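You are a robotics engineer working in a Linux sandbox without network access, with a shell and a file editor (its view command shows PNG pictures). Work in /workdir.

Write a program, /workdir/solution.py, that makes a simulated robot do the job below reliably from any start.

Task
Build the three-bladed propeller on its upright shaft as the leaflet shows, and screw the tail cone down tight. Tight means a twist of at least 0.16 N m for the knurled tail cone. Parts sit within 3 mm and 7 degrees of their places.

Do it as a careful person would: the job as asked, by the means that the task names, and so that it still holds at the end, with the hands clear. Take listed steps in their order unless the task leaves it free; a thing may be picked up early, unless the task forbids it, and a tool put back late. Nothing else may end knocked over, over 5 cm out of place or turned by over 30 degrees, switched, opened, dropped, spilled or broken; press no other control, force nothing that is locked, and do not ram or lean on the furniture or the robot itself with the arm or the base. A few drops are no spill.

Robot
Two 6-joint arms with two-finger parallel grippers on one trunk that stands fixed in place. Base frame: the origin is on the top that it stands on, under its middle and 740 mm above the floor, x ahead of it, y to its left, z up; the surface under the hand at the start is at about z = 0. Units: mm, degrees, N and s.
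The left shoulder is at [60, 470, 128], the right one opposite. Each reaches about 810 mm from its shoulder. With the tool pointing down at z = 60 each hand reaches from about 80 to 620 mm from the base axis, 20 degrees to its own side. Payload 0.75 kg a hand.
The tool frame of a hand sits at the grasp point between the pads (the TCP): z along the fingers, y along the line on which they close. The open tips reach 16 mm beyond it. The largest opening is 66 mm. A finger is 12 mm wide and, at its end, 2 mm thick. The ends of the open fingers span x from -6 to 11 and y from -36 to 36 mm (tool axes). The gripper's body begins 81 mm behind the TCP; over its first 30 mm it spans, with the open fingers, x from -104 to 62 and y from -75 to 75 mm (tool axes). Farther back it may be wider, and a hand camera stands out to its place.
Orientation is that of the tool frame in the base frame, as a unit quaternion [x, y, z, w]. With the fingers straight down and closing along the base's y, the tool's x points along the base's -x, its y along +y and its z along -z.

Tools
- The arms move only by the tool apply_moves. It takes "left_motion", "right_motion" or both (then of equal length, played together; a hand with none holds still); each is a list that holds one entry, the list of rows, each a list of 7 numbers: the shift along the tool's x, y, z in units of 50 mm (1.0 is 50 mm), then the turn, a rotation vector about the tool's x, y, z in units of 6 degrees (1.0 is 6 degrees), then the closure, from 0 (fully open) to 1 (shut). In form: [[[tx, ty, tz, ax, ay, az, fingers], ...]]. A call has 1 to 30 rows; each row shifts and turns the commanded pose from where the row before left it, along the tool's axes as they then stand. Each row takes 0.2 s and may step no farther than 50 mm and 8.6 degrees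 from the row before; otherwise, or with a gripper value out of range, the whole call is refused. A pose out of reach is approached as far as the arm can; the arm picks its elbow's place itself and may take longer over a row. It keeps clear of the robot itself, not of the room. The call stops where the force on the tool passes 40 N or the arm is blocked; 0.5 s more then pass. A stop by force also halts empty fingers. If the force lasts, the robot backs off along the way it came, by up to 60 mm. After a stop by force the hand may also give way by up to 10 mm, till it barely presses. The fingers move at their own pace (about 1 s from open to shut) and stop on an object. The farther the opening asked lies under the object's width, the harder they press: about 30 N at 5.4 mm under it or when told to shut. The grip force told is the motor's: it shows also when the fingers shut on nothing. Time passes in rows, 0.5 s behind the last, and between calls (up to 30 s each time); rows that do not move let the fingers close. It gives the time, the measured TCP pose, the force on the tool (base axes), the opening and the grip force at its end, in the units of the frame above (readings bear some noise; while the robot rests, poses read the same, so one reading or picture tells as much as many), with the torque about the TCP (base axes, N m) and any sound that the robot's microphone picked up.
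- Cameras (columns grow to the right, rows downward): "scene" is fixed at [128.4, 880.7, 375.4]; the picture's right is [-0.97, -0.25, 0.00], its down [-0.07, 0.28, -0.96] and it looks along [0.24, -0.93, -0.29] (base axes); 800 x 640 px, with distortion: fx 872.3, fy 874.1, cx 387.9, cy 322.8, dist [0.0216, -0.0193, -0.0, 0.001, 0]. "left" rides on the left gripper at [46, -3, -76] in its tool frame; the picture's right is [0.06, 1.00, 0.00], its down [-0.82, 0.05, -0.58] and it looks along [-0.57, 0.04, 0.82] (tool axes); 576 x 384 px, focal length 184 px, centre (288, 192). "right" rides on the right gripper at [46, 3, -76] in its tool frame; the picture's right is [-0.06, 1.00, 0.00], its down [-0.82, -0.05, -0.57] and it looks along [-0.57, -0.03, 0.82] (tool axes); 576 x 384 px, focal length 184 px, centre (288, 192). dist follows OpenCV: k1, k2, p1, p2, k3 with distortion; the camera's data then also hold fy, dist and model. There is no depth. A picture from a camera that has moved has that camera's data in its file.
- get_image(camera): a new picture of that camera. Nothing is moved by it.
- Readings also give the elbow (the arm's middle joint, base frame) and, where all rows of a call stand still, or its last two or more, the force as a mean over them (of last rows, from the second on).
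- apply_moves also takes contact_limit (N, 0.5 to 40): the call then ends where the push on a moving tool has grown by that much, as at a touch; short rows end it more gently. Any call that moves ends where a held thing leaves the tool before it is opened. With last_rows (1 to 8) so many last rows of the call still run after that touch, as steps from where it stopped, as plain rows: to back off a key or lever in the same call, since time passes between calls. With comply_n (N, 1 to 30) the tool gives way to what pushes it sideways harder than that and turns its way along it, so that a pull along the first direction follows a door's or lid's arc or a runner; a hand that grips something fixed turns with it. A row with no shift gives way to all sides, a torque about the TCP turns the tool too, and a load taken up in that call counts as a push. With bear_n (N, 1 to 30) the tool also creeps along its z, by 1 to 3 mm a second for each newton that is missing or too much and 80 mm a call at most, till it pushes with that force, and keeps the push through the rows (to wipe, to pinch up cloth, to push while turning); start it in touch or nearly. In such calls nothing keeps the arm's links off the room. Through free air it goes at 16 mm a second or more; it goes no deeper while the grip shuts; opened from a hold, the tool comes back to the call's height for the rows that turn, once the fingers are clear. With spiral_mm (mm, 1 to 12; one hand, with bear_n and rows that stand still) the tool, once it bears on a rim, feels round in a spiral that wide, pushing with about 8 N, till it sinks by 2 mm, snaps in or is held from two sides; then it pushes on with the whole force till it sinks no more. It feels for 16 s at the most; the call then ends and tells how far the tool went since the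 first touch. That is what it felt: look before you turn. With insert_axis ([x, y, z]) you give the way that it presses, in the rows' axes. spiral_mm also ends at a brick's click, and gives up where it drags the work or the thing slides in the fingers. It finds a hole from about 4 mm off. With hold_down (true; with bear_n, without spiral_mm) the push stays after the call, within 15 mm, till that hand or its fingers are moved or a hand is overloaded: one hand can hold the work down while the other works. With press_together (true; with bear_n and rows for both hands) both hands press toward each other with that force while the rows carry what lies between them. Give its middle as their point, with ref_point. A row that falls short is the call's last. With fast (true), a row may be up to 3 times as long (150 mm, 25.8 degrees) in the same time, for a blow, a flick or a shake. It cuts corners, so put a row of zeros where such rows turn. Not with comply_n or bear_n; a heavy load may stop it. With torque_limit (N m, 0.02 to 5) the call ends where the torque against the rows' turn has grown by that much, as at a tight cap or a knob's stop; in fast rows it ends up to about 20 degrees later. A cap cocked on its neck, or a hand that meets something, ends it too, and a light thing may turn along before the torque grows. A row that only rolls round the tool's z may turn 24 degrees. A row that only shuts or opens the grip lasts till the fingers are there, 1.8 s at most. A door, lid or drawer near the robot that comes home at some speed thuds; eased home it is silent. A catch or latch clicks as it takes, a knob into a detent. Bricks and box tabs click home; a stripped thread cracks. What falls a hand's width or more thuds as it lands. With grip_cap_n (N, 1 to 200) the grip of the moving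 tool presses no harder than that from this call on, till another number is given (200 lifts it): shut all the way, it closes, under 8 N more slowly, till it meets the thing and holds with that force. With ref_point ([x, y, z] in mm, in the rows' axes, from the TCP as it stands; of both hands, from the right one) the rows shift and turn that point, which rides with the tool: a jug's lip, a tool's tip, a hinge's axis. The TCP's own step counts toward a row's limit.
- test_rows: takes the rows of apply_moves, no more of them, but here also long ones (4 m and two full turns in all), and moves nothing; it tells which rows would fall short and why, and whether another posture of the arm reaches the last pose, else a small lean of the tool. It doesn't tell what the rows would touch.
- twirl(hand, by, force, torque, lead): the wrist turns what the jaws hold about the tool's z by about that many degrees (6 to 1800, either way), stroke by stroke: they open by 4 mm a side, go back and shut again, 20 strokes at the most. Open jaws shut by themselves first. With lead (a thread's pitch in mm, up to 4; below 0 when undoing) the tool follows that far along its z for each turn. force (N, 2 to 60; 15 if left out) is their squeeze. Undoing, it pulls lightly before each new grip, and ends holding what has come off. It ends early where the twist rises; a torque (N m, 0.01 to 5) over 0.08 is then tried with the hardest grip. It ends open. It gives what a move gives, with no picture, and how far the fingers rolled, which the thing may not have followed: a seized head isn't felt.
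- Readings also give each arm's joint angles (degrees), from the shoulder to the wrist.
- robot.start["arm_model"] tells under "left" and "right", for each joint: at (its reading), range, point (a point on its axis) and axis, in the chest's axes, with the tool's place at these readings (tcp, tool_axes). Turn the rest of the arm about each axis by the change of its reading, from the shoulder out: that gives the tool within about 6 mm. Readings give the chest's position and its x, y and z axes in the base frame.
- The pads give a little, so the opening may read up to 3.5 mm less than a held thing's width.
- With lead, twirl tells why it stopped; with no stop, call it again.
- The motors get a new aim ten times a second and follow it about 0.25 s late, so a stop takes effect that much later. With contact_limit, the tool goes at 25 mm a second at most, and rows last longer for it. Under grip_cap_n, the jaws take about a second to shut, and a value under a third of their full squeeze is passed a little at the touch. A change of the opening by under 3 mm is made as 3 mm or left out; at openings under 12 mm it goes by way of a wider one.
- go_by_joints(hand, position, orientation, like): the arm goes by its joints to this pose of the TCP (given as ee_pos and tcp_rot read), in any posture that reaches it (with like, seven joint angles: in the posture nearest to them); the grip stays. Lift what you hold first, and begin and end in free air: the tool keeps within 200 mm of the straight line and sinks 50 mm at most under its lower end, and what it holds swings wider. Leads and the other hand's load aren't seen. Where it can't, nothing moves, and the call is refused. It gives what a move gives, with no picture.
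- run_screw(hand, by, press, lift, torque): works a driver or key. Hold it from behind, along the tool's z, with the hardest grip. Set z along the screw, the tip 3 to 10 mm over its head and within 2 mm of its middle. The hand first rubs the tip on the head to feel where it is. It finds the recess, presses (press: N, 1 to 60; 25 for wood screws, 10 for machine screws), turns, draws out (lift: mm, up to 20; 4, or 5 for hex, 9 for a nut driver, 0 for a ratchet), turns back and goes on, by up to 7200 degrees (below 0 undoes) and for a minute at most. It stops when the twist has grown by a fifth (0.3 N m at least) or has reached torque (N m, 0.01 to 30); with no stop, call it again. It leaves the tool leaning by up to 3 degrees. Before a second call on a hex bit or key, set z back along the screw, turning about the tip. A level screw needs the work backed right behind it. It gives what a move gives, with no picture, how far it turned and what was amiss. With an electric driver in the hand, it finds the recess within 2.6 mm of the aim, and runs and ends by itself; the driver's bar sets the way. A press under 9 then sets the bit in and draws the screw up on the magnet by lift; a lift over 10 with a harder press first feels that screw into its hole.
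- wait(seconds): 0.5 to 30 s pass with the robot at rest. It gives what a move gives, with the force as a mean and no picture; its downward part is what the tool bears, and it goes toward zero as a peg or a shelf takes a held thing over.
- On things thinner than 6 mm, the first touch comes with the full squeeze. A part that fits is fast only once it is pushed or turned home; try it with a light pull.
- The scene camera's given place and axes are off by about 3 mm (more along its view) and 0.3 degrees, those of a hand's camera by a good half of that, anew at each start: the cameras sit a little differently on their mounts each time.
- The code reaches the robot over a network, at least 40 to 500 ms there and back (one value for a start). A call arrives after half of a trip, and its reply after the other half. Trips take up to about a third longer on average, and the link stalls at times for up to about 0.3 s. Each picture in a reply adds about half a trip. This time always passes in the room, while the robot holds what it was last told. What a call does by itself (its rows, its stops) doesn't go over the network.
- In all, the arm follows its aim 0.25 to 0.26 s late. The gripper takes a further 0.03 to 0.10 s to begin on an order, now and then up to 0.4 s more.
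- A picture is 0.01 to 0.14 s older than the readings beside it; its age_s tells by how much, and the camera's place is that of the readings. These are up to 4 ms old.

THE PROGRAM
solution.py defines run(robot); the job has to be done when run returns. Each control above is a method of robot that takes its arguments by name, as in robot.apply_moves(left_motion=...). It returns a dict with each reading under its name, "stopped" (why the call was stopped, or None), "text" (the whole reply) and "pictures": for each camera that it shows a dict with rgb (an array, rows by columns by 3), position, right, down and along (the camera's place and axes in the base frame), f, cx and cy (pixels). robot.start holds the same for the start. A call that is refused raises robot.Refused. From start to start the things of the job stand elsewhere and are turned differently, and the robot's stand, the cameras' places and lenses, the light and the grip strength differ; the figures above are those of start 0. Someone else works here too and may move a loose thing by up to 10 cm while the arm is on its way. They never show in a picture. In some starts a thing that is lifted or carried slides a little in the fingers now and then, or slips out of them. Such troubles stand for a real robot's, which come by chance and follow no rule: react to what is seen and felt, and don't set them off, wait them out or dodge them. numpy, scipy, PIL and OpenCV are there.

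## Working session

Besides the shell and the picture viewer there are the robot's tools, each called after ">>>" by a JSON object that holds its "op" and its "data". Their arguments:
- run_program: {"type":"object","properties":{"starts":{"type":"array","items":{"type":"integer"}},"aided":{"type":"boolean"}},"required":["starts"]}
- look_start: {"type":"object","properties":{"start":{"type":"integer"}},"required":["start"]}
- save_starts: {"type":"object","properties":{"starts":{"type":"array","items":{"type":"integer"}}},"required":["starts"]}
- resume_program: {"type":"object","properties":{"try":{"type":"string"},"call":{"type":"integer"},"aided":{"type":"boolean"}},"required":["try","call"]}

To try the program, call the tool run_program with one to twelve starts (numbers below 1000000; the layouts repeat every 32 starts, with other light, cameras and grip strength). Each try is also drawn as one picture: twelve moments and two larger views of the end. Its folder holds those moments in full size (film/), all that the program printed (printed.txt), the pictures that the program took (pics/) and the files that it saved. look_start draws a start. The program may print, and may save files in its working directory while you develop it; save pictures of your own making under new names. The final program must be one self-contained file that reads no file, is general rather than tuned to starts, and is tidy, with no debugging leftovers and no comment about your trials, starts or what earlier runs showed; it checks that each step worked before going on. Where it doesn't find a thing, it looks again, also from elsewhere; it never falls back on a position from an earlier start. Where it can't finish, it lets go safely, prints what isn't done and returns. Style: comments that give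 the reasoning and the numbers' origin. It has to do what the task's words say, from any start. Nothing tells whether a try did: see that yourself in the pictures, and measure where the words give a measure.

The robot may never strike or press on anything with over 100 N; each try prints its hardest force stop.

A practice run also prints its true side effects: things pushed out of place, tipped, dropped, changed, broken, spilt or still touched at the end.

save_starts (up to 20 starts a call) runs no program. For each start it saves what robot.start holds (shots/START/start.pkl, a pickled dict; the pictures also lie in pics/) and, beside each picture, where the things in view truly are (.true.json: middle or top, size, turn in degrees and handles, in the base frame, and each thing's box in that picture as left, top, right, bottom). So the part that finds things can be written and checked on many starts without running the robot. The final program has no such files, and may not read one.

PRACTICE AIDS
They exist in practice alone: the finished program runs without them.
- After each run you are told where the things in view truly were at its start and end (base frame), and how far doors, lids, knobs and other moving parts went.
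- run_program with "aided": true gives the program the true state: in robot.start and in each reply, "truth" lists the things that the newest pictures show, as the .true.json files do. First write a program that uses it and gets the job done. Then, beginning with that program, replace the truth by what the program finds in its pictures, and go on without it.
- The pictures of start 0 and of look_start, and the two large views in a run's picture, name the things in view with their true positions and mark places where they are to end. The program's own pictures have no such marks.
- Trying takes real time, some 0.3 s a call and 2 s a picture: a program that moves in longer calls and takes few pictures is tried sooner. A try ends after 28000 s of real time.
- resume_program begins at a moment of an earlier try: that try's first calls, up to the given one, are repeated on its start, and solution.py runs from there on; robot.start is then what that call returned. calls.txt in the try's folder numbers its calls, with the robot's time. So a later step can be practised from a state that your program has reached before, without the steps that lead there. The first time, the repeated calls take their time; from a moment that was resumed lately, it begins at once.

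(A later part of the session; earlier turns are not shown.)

>>> {"op": "run_program", "data": {"starts": [216,217,218,219,220,221,222,223,224,225,226,227]}}

```text
start 216: the program ran to its end; ended at 898 s after 525 calls; force stops 0; side effects: none; picture: runs/055_start216/film.png
truly, at the start (base frame, mm): flanged stern bearing middle [276.0, 130.0, 26.0], turned 73.0 degrees; red thrust washer middle [270.0, 230.0, 22.0], turned -90.0 degrees; dowelled hub half middle [360.0, 155.0, 29.0], turned -90.0 degrees; propeller vane middle [250.0, -143.0, 18.0], turned -48.0 degrees; propeller vane middle [343.0, -147.0, 30.0], turned -90.0 degrees; propeller vane middle [415.0, 48.0, 18.0], turned 96.0 degrees; toothed hub half middle [437.0, 221.0, 22.0], turned -37.0 degrees; knurled tail cone middle [454.0, 137.0, 26.0], turned 165.0 degrees; blue shaft block middle [320.0, 25.0, 64.0], turned -90.0 degrees; propeller board middle [345.0, 25.0, 18.0], turned -90.0 degrees; yellow duster middle [329.0, 506.0, 13.0], its own corners [[216.0, 430.0, 1.0], [433.0, 436.0, 1.0], [429.0, 591.0, 1.0], [228.0, 590.0, 1.0]], 40% lying open; propeller leaflet middle [616.0, 14.0, 133.0], turned -91.0 degrees
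truly, at the end (base frame, mm): flanged stern bearing middle [320.0, 24.0, 52.0], turned 73.0 degrees; red thrust washer middle [321.0, 24.0, 68.0], turned -100.0 degrees; dowelled hub half middle [320.0, 24.0, 81.0], turned -89.0 degrees; propeller vane middle [280.0, 48.0, 85.0], turned 150.0 degrees; propeller vane middle [321.0, -23.0, 85.0], turned -90.0 degrees; propeller vane middle [361.0, 48.0, 85.0], turned 30.0 degrees; toothed hub half middle [320.0, 25.0, 92.0], turned -90.0 degrees; knurled tail cone middle [320.0, 24.0, 122.0], turned 145.0 degrees; yellow duster middle [329.0, 506.0, 13.0], its own corners [[216.0, 430.0, 1.0], [433.0, 436.0, 1.0], [429.0, 591.0, 1.0], [228.0, 590.0, 1.0]], 40% lying open; red tape gun middle [344.0, 779.0, 29.0], turned 10.0 degrees; blue shaft block middle [320.0, 24.0, 64.0], turned -90.0 degrees; propeller leaflet middle [616.0, 14.0, 133.0], turned -91.0 degrees; propeller board middle [345.0, 25.0, 18.0], turned -90.0 degrees
The propeller is built and its tail cone is tight.

start 217: the program ran to its end; ended at 965 s after 536 calls; force stops 0; side effects: none; picture: runs/055_start217/film.png
truly, at the start (base frame, mm): flanged stern bearing middle [300.0, 210.0, 20.0], turned 112.0 degrees; red thrust washer middle [220.0, 130.0, 22.0], turned -90.0 degrees; dowelled hub half middle [371.0, -10.0, 23.0], turned 84.0 degrees; propeller vane middle [162.0, -337.0, 12.0], turned 141.0 degrees; propeller vane middle [274.0, -192.0, 18.0], turned 168.0 degrees; propeller vane middle [391.0, -296.0, 18.0], turned 137.0 degrees; toothed hub half middle [349.0, 135.0, 22.0], turned -92.0 degrees; knurled tail cone middle [450.0, 122.0, 14.0], turned 19.0 degrees; blue shaft block middle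 [270.0, -75.0, 64.0], turned -90.0 degrees; propeller board middle [295.0, -75.0, 18.0], turned -90.0 degrees; propeller leaflet middle [565.0, -74.0, 133.0], turned -89.0 degrees; yellow duster middle [278.0, 406.0, 13.0], its own corners [[166.0, 330.0, 1.0], [383.0, 336.0, 1.0], [379.0, 491.0, 1.0], [178.0, 490.0, 1.0]], 40% lying open
truly, at the end (base frame, mm): flanged stern bearing middle [271.0, -75.0, 52.0], turned -22.0 degrees; dowelled hub half middle [270.0, -75.0, 81.0], turned 30.0 degrees; propeller vane middle [270.0, -122.0, 85.0], turned -91.0 degrees; propeller vane middle [311.0, -52.0, 85.0], turned 29.0 degrees; propeller vane middle [230.0, -51.0, 85.0], turned 149.0 degrees; toothed hub half middle [270.0, -75.0, 92.0], turned 150.0 degrees; knurled tail cone middle [270.0, -75.0, 122.0], turned 12.0 degrees; yellow duster middle [278.0, 406.0, 13.0], its own corners [[166.0, 330.0, 1.0], [383.0, 336.0, 1.0], [379.0, 491.0, 1.0], [178.0, 490.0, 1.0]], 40% lying open; propeller leaflet middle [565.0, -74.0, 133.0], turned -89.0 degrees; red tape gun middle [294.0, 679.0, 29.0], turned 10.0 degrees; propeller board middle [295.0, -75.0, 18.0], turned -90.0 degrees; blue shaft block middle [270.0, -75.0, 64.0], turned -90.0 degrees
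The propeller is built and its tail cone is tight.

start 218: the program ran to its end; ended at 904 s after 550 calls; force stops 0; side effects: none; picture: runs/055_start218/film.png
truly, at the start (base frame, mm): flanged stern bearing middle [381.0, 229.0, 14.0], turned 177.0 degrees; red thrust washer middle [220.0, 130.0, 22.0], turned -90.0 degrees; dowelled hub half middle [410.0, -22.0, 23.0], turned 12.0 degrees; propeller vane middle [185.0, -255.0, 18.0], turned 99.0 degrees; propeller vane middle [293.0, -247.0, 30.0], turned -90.0 degrees; propeller vane middle [373.0, -247.0, 30.0], turned -90.0 degrees; toothed hub half middle [310.0, 140.0, 22.0], turned -90.0 degrees; knurled tail cone middle [394.0, -153.0, 26.0], turned -102.0 degrees; blue shaft block middle [270.0, -75.0, 64.0], turned -90.0 degrees; propeller board middle [295.0, -75.0, 18.0], turned -90.0 degrees; propeller leaflet middle [560.0, -76.0, 133.0], turned -91.0 degrees; yellow duster middle [279.0, 406.0, 13.0], its own corners [[166.0, 330.0, 1.0], [383.0, 336.0, 1.0], [379.0, 491.0, 1.0], [178.0, 490.0, 1.0]], 40% lying open
truly, at the end (base frame, mm): flanged stern bearing middle [270.0, -74.0, 52.0], turned 107.0 degrees; red thrust washer middle [271.0, -75.0, 68.0], turned 3.0 degrees; dowelled hub half middle [270.0, -75.0, 81.0], turned 31.0 degrees; propeller vane middle [229.0, -52.0, 85.0], turned 151.0 degrees; propeller vane middle [271.0, -122.0, 85.0], turned -89.0 degrees; propeller vane middle [310.0, -50.0, 85.0], turned 32.0 degrees; toothed hub half middle [271.0, -75.0, 92.0], turned -89.0 degrees; knurled tail cone middle [270.0, -75.0, 122.0], turned -164.0 degrees; propeller leaflet middle [560.0, -76.0, 133.0], turned -91.0 degrees; propeller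 board middle [295.0, -75.0, 18.0], turned -90.0 degrees; blue shaft block middle [270.0, -75.0, 64.0], turned -90.0 degrees
Starting over on a part: stopped in row 9 (left hand): the held thing left the tool
The propeller is built and its tail cone is tight.

start 219: the program ran to its end; ended at 1052 s after 505 calls; force stops 0; side effects: none; picture: runs/055_start219/film.png
truly, at the start (base frame, mm): flanged stern bearing middle [198.0, 361.0, 14.0], turned -111.0 degrees; red thrust washer middle [270.0, 280.0, 22.0], turned -90.0 degrees; dowelled hub half middle [438.0, -10.0, 23.0], turned -168.0 degrees; propeller vane middle [212.0, 107.0, 11.0], turned -77.0 degrees; propeller vane middle [309.0, -74.0, 18.0], turned 139.0 degrees; propeller vane middle [403.0, -140.0, 18.0], turned 76.0 degrees; toothed hub half middle [436.0, 107.0, 22.0], turned -116.0 degrees; knurled tail cone middle [394.0, 276.0, 26.0], turned 99.0 degrees; blue shaft block middle [320.0, 75.0, 64.0], turned -90.0 degrees; propeller board middle [345.0, 75.0, 18.0], turned -90.0 degrees; propeller leaflet middle [609.0, -42.0, 133.0], turned -91.0 degrees
truly, at the end (base frame, mm): flanged stern bearing middle [321.0, 74.0, 52.0], turned 80.0 degrees; dowelled hub half middle [321.0, 74.0, 81.0], turned 151.0 degrees; propeller vane middle [280.0, 97.0, 85.0], turned 150.0 degrees; propeller vane middle [362.0, 98.0, 85.0], turned 31.0 degrees; propeller vane middle [321.0, 27.0, 85.0], turned -90.0 degrees; toothed hub half middle [321.0, 74.0, 92.0], turned -90.0 degrees; knurled tail cone middle [321.0, 74.0, 122.0], turned -82.0 degrees; yellow duster middle [329.0, 556.0, 13.0], its own corners [[216.0, 480.0, 1.0], [433.0, 486.0, 1.0], [429.0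, 641.0, 1.0], [228.0, 640.0, 1.0]], 40% lying open; blue shaft block middle [321.0, 74.0, 64.0], turned -90.0 degrees; propeller board middle [346.0, 74.0, 18.0], turned -90.0 degrees; propeller leaflet middle [609.0, -42.0, 133.0], turned -91.0 degrees
The propeller is built and its tail cone is tight.

start 220: the program ran to its end; ended at 986 s after 519 calls; force stops 0; side effects: none; picture: runs/055_start220/film.png
truly, at the start (base frame, mm): flanged stern bearing middle [257.0, 383.0, 14.0], turned -168.0 degrees; red thrust washer middle [270.0, 280.0, 22.0], turned -90.0 degrees; dowelled hub half middle [449.0, 27.0, 23.0], turned 45.0 degrees; propeller vane middle [194.0, -24.0, 12.0], turned 34.0 degrees; propeller vane middle [343.0, -97.0, 30.0], turned -90.0 degrees; propeller vane middle [453.0, -121.0, 17.0], turned 34.0 degrees; toothed hub half middle [360.0, 290.0, 22.0], turned -90.0 degrees; knurled tail cone middle [454.0, 151.0, 26.0], turned -22.0 degrees; blue shaft block middle [320.0, 75.0, 64.0], turned -90.0 degrees; propeller board middle [345.0, 75.0, 18.0], turned -90.0 degrees; yellow duster middle [329.0, 556.0, 13.0], its own corners [[216.0, 480.0, 1.0], [433.0, 486.0, 1.0], [429.0, 641.0, 1.0], [228.0, 640.0, 1.0]], 40% lying open; propeller leaflet middle [612.0, 54.0, 133.0], turned -90.0 degrees
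truly, at the end (base frame, mm): flanged stern bearing middle [320.0, 74.0, 52.0], turned 78.0 degrees; dowelled hub half middle [320.0, 74.0, 81.0], turned 29.0 degrees; propeller vane middle [361.0, 97.0, 85.0], turned 29.0 degrees; propeller vane middle [319.0, 28.0, 85.0], turned -91.0 degrees; propeller vane middle [280.0, 98.0, 85.0], turned 150.0 degrees; toothed hub half middle [320.0, 74.0, 92.0], turned -91.0 degrees; knurled tail cone middle [320.0, 75.0, 122.0], turned -10.0 degrees; yellow duster middle [328.0, 556.0, 13.0], its own corners [[216.0, 479.0, 1.0], [433.0, 486.0, 1.0], [429.0, 641.0, 1.0], [228.0, 640.0, 1.0]], 40% lying open; blue shaft block middle [320.0, 75.0, 64.0], turned -90.0 degrees; propeller board middle [345.0, 75.0, 18.0], turned -90.0 degrees; propeller leaflet middle [612.0, 54.0, 133.0], turned -90.0 degrees
The propeller is built and its tail cone is tight.

start 221: the program ran to its end; ended at 973 s after 511 calls; force stops 0; side effects: none; picture: runs/055_start221/film.png
truly, at the start (base frame, mm): flanged stern bearing middle [297.0, 127.0, 26.0], turned 116.0 degrees; red thrust washer middle [270.0, 180.0, 22.0], turned -90.0 degrees; dowelled hub half middle [360.0, 105.0, 29.0], turned -90.0 degrees; propeller vane middle [187.0, -137.0, 6.0], turned 91.0 degrees; propeller vane middle [345.0, -225.0, 18.0], turned -42.0 degrees; propeller vane middle [453.0, 15.0, 18.0], turned 120.0 degrees; toothed hub half middle [409.0, 202.0, 22.0], turned -68.0 degrees; knurled tail cone middle [429.0, -123.0, 26.0], turned -69.0 degrees; blue shaft block middle [320.0, -25.0, 64.0], turned -90.0 degrees; propeller board middle [345.0, -25.0, 18.0], turned -90.0 degrees; propeller leaflet middle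 [628.0, 7.0, 133.0], turned -91.0 degrees; yellow duster middle [328.0, 456.0, 13.0], its own corners [[216.0, 380.0, 1.0], [433.0, 386.0, 1.0], [429.0, 541.0, 1.0], [228.0, 540.0, 1.0]], 40% lying open
truly, at the end (base frame, mm): flanged stern bearing middle [321.0, -25.0, 52.0], turned 115.0 degrees; red thrust washer middle [321.0, -25.0, 68.0], turned -99.0 degrees; dowelled hub half middle [321.0, -25.0, 81.0], turned -90.0 degrees; propeller vane middle [362.0, -2.0, 85.0], turned 29.0 degrees; propeller vane middle [321.0, -72.0, 85.0], turned -90.0 degrees; propeller vane middle [280.0, -1.0, 85.0], turned 150.0 degrees; toothed hub half middle [321.0, -25.0, 92.0], turned -91.0 degrees; knurled tail cone middle [321.0, -25.0, 122.0], turned 156.0 degrees; blue shaft block middle [321.0, -25.0, 64.0], turned -90.0 degrees; propeller board middle [346.0, -25.0, 18.0], turned -90.0 degrees
The propeller is built and its tail cone is tight.

start 222: the program ran to its end; ended at 1033 s after 628 calls; force stops 0; side effects: none; picture: runs/055_start222/film.png
truly, at the start (base frame, mm): flanged stern bearing middle [185.0, 319.0, 14.0], turned -71.0 degrees; red thrust washer middle [270.0, 280.0, 22.0], turned -90.0 degrees; dowelled hub half middle [426.0, -7.0, 23.0], turned -59.0 degrees; propeller vane middle [216.0, -87.0, 14.0], turned -106.0 degrees; propeller vane middle [343.0, -97.0, 30.0], turned -90.0 degrees; propeller vane middle [418.0, -129.0, 18.0], turned 1.0 degrees; toothed hub half middle [360.0, 290.0, 22.0], turned -90.0 degrees; knurled tail cone middle [511.0, 130.0, 14.0], turned -40.0 degrees; blue shaft block middle [320.0, 75.0, 64.0], turned -90.0 degrees; propeller board middle [345.0, 75.0, 18.0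], turned -90.0 degrees; propeller leaflet middle [623.0, 78.0, 133.0], turned -91.0 degrees; yellow duster middle [328.0, 556.0, 13.0], its own corners [[216.0, 480.0, 1.0], [433.0, 486.0, 1.0], [429.0, 641.0, 1.0], [228.0, 640.0, 1.0]], 40% lying open
truly, at the end (base frame, mm): flanged stern bearing middle [322.0, 74.0, 52.0], turned -107.0 degrees; dowelled hub half middle [322.0, 74.0, 81.0], turned -90.0 degrees; propeller vane middle [322.0, 27.0, 85.0], turned -91.0 degrees; propeller vane middle [281.0, 97.0, 85.0], turned 150.0 degrees; propeller vane middle [363.0, 97.0, 85.0], turned 30.0 degrees; toothed hub half middle [322.0, 74.0, 92.0], turned -90.0 degrees; knurled tail cone middle [322.0, 74.0, 122.0], turned -14.0 degrees; yellow duster middle [328.0, 556.0, 13.0], its own corners [[216.0, 480.0, 1.0], [433.0, 486.0, 1.0], [429.0, 641.0, 1.0], [228.0, 640.0, 1.0]], 40% lying open; propeller leaflet middle [623.0, 78.0, 133.0], turned -91.0 degrees; blue shaft block middle [322.0, 74.0, 64.0], turned -90.0 degrees; propeller board middle [347.0, 74.0, 18.0], turned -90.0 degrees
Starting over on a part: stopped in row 6 (left hand): the held thing left the tool
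Starting over on a part: stopped in row 7 (left hand): the held thing left the tool
The propeller is built and its tail cone is tight.

start 223: the program ran to its end; ended at 827 s after 477 calls; force stops 0; side effects: none; picture: runs/055_start223/film.png
truly, at the start (base frame, mm): flanged stern bearing middle [241.0, 211.0, 20.0], turned -1.0 degrees; red thrust washer middle [220.0, 130.0, 22.0], turned -90.0 degrees; dowelled hub half middle [313.0, 116.0, 23.0], turned -74.0 degrees; propeller vane middle [107.0, -6.0, 6.0], turned -174.0 degrees; propeller vane middle [268.0, -199.0, 18.0], turned -165.0 degrees; propeller vane middle [375.0, -304.0, 18.0], turned -29.0 degrees; toothed hub half middle [412.0, 36.0, 22.0], turned -76.0 degrees; knurled tail cone middle [374.0, 111.0, 26.0], turned -146.0 degrees; blue shaft block middle [270.0, -75.0, 64.0], turned -90.0 degrees; propeller board middle [295.0, -75.0, 18.0], turned -90.0 degrees; propeller leaflet middle [575.0, -7.0, 133.0], turned -89.0 degrees; yellow duster middle [279.0, 406.0, 13.0], its own corners [[166.0, 330.0, 1.0], [383.0, 336.0, 1.0], [379.0, 491.0, 1.0], [178.0, 490.0, 1.0]], 40% lying open
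truly, at the end (base frame, mm): flanged stern bearing middle [270.0, -76.0, 52.0], turned -128.0 degrees; red thrust washer middle [270.0, -76.0, 68.0], turned -10.0 degrees; dowelled hub half middle [270.0, -76.0, 81.0], turned -91.0 degrees; propeller vane middle [270.0, -122.0, 85.0], turned -91.0 degrees; propeller vane middle [230.0, -52.0, 85.0], turned 149.0 degrees; propeller vane middle [311.0, -53.0, 85.0], turned 29.0 degrees; toothed hub half middle [270.0, -76.0, 92.0], turned -91.0 degrees; knurled tail cone middle [270.0, -75.0, 122.0], turned 16.0 degrees; yellow duster middle [279.0, 406.0, 13.0], its own corners [[166.0, 330.0, 1.0], [383.0, 336.0, 1.0], [379.0, 491.0, 1.0], [178.0, 490.0, 1.0]], 40% lying open; blue shaft block middle [270.0, -75.0, 64.0], turned -90.0 degrees; propeller board middle [295.0, -75.0, 18.0], turned -90.0 degrees; propeller leaflet middle [575.0, -7.0, 133.0], turned -89.0 degrees
The propeller is built and its tail cone is tight.

start 224: the program ran to its end; ended at 793 s after 500 calls; force stops 0; side effects: none; picture: runs/055_start224/film.png
truly, at the start (base frame, mm): flanged stern bearing middle [229.0, 179.0, 26.0], turned 163.0 degrees; red thrust washer middle [270.0, 280.0, 22.0], turned -90.0 degrees; dowelled hub half middle [429.0, 113.0, 23.0], turned 1.0 degrees; propeller vane middle [163.0, -8.0, 6.0], turned -92.0 degrees; propeller vane middle [345.0, -100.0, 18.0], turned -172.0 degrees; propeller vane middle [463.0, -74.0, 17.0], turned 67.0 degrees; toothed hub half middle [360.0, 290.0, 22.0], turned -90.0 degrees; knurled tail cone middle [460.0, 302.0, 26.0], turned 39.0 degrees; blue shaft block middle [320.0, 75.0, 64.0], turned -90.0 degrees; propeller board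 middle [345.0, 75.0, 18.0], turned -90.0 degrees; yellow duster middle [328.0, 556.0, 13.0], its own corners [[216.0, 480.0, 1.0], [433.0, 486.0, 1.0], [429.0, 641.0, 1.0], [228.0, 640.0, 1.0]], 40% lying open; propeller leaflet middle [620.0, 134.0, 133.0], turned -92.0 degrees
truly, at the end (base frame, mm): flanged stern bearing middle [320.0, 75.0, 52.0], turned 164.0 degrees; dowelled hub half middle [320.0, 75.0, 81.0], turned 30.0 degrees; propeller vane middle [320.0, 28.0, 85.0], turned -90.0 degrees; propeller vane middle [279.0, 98.0, 85.0], turned 151.0 degrees; propeller vane middle [361.0, 98.0, 85.0], turned 30.0 degrees; toothed hub half middle [320.0, 75.0, 92.0], turned -89.0 degrees; knurled tail cone middle [320.0, 75.0, 122.0], turned 180.0 degrees; yellow duster middle [328.0, 556.0, 13.0], its own corners [[216.0, 480.0, 1.0], [433.0, 486.0, 1.0], [429.0, 641.0, 1.0], [228.0, 640.0, 1.0]], 40% lying open; propeller leaflet middle [620.0, 134.0, 133.0], turned -92.0 degrees; blue shaft block middle [320.0, 75.0, 64.0], turned -90.0 degrees; propeller board middle [345.0, 75.0, 18.0], turned -90.0 degrees
The propeller is built and its tail cone is tight.

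start 225: the program ran to its end; ended at 842 s after 482 calls; force stops 0; side effects: none; picture: runs/055_start225/film.png
truly, at the start (base frame, mm): flanged stern bearing middle [184.0, 269.0, 14.0], turned 92.0 degrees; red thrust washer middle [270.0, 230.0, 22.0], turned -90.0 degrees; dowelled hub half middle [396.0, 205.0, 23.0], turned 49.0 degrees; propeller vane middle [206.0, -154.0, 10.0], turned 76.0 degrees; propeller vane middle [343.0, -147.0, 30.0], turned -90.0 degrees; propeller vane middle [448.0, -151.0, 18.0], turned -90.0 degrees; toothed hub half middle [433.0, 110.0, 22.0], turned -109.0 degrees; knurled tail cone middle [458.0, -52.0, 26.0], turned 83.0 degrees; blue shaft block middle [320.0, 25.0, 64.0], turned -90.0 degrees; propeller board middle [345.0, 25.0, 18.0], turned -90.0 degrees; propeller leaflet middle [612.0, -19.0, 133.0], turned -90.0 degrees; yellow duster middle [329.0, 506.0, 13.0], its own corners [[216.0, 430.0, 1.0], [433.0, 436.0, 1.0], [429.0, 591.0, 1.0], [228.0, 590.0, 1.0]], 40% lying open
truly, at the end (base frame, mm): flanged stern bearing middle [320.0, 25.0, 52.0], turned -62.0 degrees; red thrust washer middle [320.0, 25.0, 68.0], turned -100.0 degrees; dowelled hub half middle [321.0, 25.0, 81.0], turned 31.0 degrees; propeller vane middle [280.0, 48.0, 85.0], turned 150.0 degrees; propeller vane middle [321.0, -22.0, 85.0], turned -90.0 degrees; propeller vane middle [361.0, 49.0, 85.0], turned 31.0 degrees; toothed hub half middle [321.0, 25.0, 92.0], turned -90.0 degrees; knurled tail cone middle [320.0, 25.0, 122.0], turned -72.0 degrees; yellow duster middle [329.0, 506.0, 13.0], its own corners [[216.0, 430.0, 1.0], [433.0, 436.0, 1.0], [429.0, 591.0, 1.0], [228.0, 590.0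, 1.0]], 40% lying open; red tape gun middle [344.0, 779.0, 29.0], turned 10.0 degrees; propeller leaflet middle [612.0, -19.0, 133.0], turned -90.0 degrees; blue shaft block middle [320.0, 25.0, 64.0], turned -90.0 degrees; propeller board middle [345.0, 25.0, 18.0], turned -90.0 degrees
The propeller is built and its tail cone is tight.

start 226: the program ran to its end; ended at 1041 s after 536 calls; force stops 0; side effects: none; picture: runs/055_start226/film.png
truly, at the start (base frame, mm): flanged stern bearing middle [162.0, 211.0, 19.0], turned 43.0 degrees; red thrust washer middle [220.0, 130.0, 22.0], turned -90.0 degrees; dowelled hub half middle [315.0, 126.0, 23.0], turned 71.0 degrees; propeller vane middle [161.0, -304.0, 11.0], turned -71.0 degrees; propeller vane middle [212.0, 64.0, 18.0], turned 176.0 degrees; propeller vane middle [407.0, -185.0, 17.0], turned -6.0 degrees; toothed hub half middle [405.0, 39.0, 22.0], turned -65.0 degrees; knurled tail cone middle [448.0, -154.0, 14.0], turned -25.0 degrees; blue shaft block middle [270.0, -75.0, 64.0], turned -90.0 degrees; propeller board middle [295.0, -75.0, 18.0], turned -90.0 degrees; yellow duster middle [279.0, 406.0, 13.0], its own corners [[166.0, 330.0, 1.0], [383.0, 336.0, 1.0], [379.0, 491.0, 1.0], [178.0, 490.0, 1.0]], 40% lying open; propeller leaflet middle [573.0, -56.0, 133.0], turned -92.0 degrees
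truly, at the end (base frame, mm): flanged stern bearing middle [271.0, -75.0, 52.0], turned 175.0 degrees; dowelled hub half middle [270.0, -76.0, 81.0], turned 148.0 degrees; propeller vane middle [269.0, -122.0, 85.0], turned -92.0 degrees; propeller vane middle [230.0, -51.0, 85.0], turned 148.0 degrees; propeller vane middle [312.0, -53.0, 85.0], turned 28.0 degrees; toothed hub half middle [271.0, -75.0, 92.0], turned -92.0 degrees; knurled tail cone middle [270.0, -75.0, 122.0], turned -104.0 degrees; yellow duster middle [279.0, 406.0, 13.0], its own corners [[166.0, 330.0, 1.0], [383.0, 336.0, 1.0], [379.0, 491.0, 1.0], [178.0, 490.0, 1.0]], 40% lying open; propeller leaflet middle [573.0, -56.0, 133.0], turned -92.0 degrees; blue shaft block middle [270.0, -75.0, 64.0], turned -90.0 degrees; propeller board middle [295.0, -75.0, 18.0], turned -90.0 degrees
The propeller is built and its tail cone is tight.

start 227: the program ran to its end; ended at 917 s after 566 calls; force stops 0; side effects: none; picture: runs/055_start227/film.png
truly, at the start (base frame, mm): flanged stern bearing middle [326.0, -78.0, 26.0], turned -89.0 degrees; red thrust washer middle [270.0, 230.0, 22.0], turned -90.0 degrees; dowelled hub half middle [360.0, 155.0, 29.0], turned -90.0 degrees; propeller vane middle [207.0, -173.0, 13.0], turned 167.0 degrees; propeller vane middle [308.0, -195.0, 18.0], turned 115.0 degrees; propeller vane middle [473.0, -35.0, 13.0], turned 29.0 degrees; toothed hub half middle [432.0, 214.0, 22.0], turned 178.0 degrees; knurled tail cone middle [434.0, 87.0, 26.0], turned -134.0 degrees; blue shaft block middle [320.0, 25.0, 64.0], turned -90.0 degrees; propeller board middle [345.0, 25.0, 18.0], turned -90.0 degrees; propeller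 leaflet middle [629.0, 37.0, 133.0], turned -91.0 degrees; yellow duster middle [328.0, 506.0, 13.0], its own corners [[216.0, 430.0, 1.0], [433.0, 436.0, 1.0], [429.0, 591.0, 1.0], [228.0, 590.0, 1.0]], 40% lying open
truly, at the end (base frame, mm): flanged stern bearing middle [320.0, 25.0, 52.0], turned -88.0 degrees; dowelled hub half middle [320.0, 25.0, 81.0], turned -91.0 degrees; propeller vane middle [320.0, -22.0, 85.0], turned -90.0 degrees; propeller vane middle [361.0, 48.0, 85.0], turned 29.0 degrees; propeller vane middle [280.0, 49.0, 85.0], turned 150.0 degrees; toothed hub half middle [320.0, 25.0, 92.0], turned -90.0 degrees; knurled tail cone middle [320.0, 25.0, 122.0], turned 120.0 degrees; yellow duster middle [328.0, 506.0, 13.0], its own corners [[216.0, 430.0, 1.0], [433.0, 436.0, 1.0], [429.0, 591.0, 1.0], [228.0, 590.0, 1.0]], 40% lying open; propeller leaflet middle [629.0, 37.0, 133.0], turned -91.0 degrees; red tape gun middle [344.0, 779.0, 29.0], turned 10.0 degrees; blue shaft block middle [320.0, 25.0, 64.0], turned -90.0 degrees; propeller board middle [345.0, 25.0, 18.0], turned -90.0 degrees
Starting over on a part: stopped in row 9 (right hand): the held thing left the tool
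The propeller is built and its tail cone is tight.
```

```bash
cd /workdir; cmp solution.py bak/solution_055.py && echo final-in-place; grep -nE "open\(|pickle|import |/workdir|truth" solution.py; python3 - <<'E'
from PIL import Image, ImageDraw
import glob
im=Image.new('RGB',(4*440,3*400))
for i,s in enumerate(range(216,228)):
    f=sorted(glob.glob(f'runs/055_start{s}/film/*.png'))[-1]
    a=Image.open(f).convert('RGB');w,h=a.size
    a=a.crop((int(w*.18),int(h*.15),int(w*.86),int(h*.92))).resize((440,400),Image.LANCZOS)
    ImageDraw.Draw(a).text((4,4),str(s),fill=(255,0,255))
    im.paste(a,((i%4)*440,(i//4)*400))
im.save('/tmp/ends.png')
E
```

```text
final-in-place
13:import functools
14:import itertools
16:import cv2
17:import numpy as np
18:from scipy.spatial import ConvexHull, KDTree
19:from scipy.spatial.transform import Rotation
```

View /tmp/ends.png

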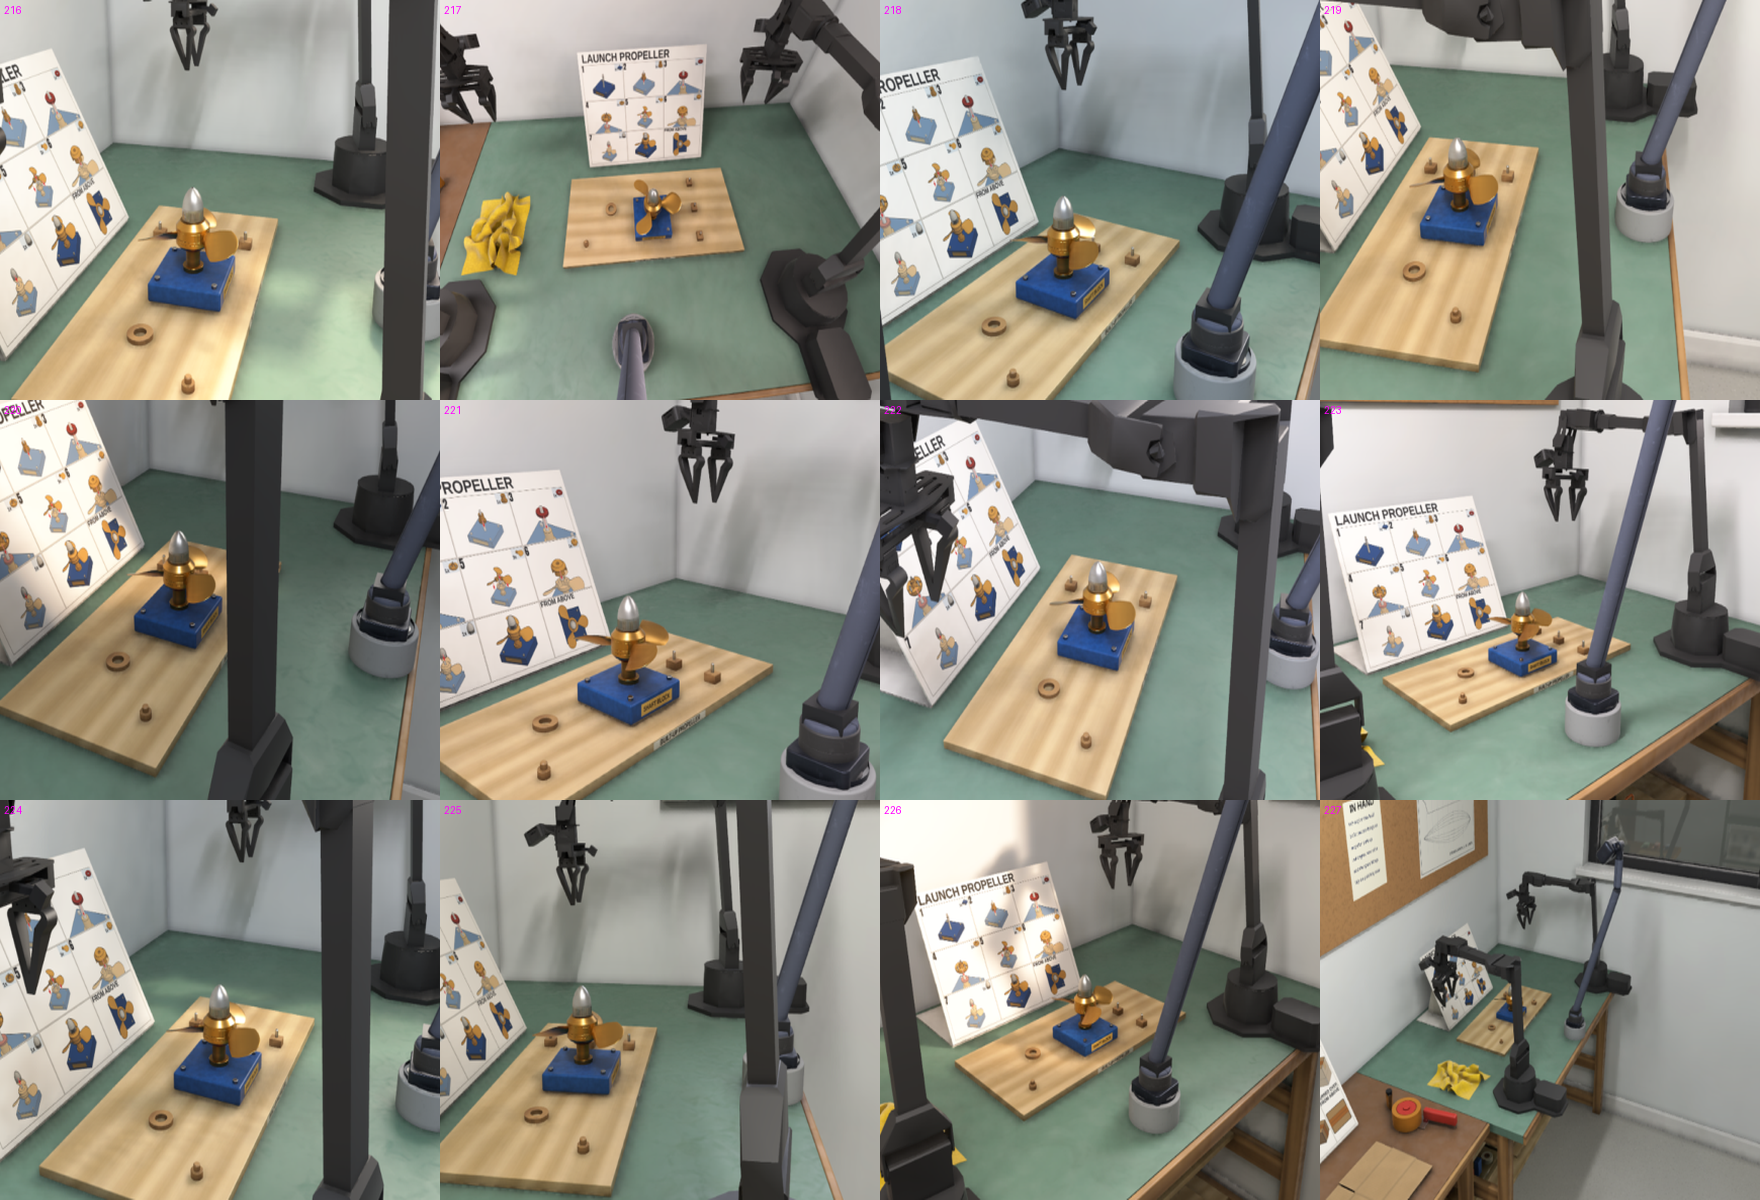

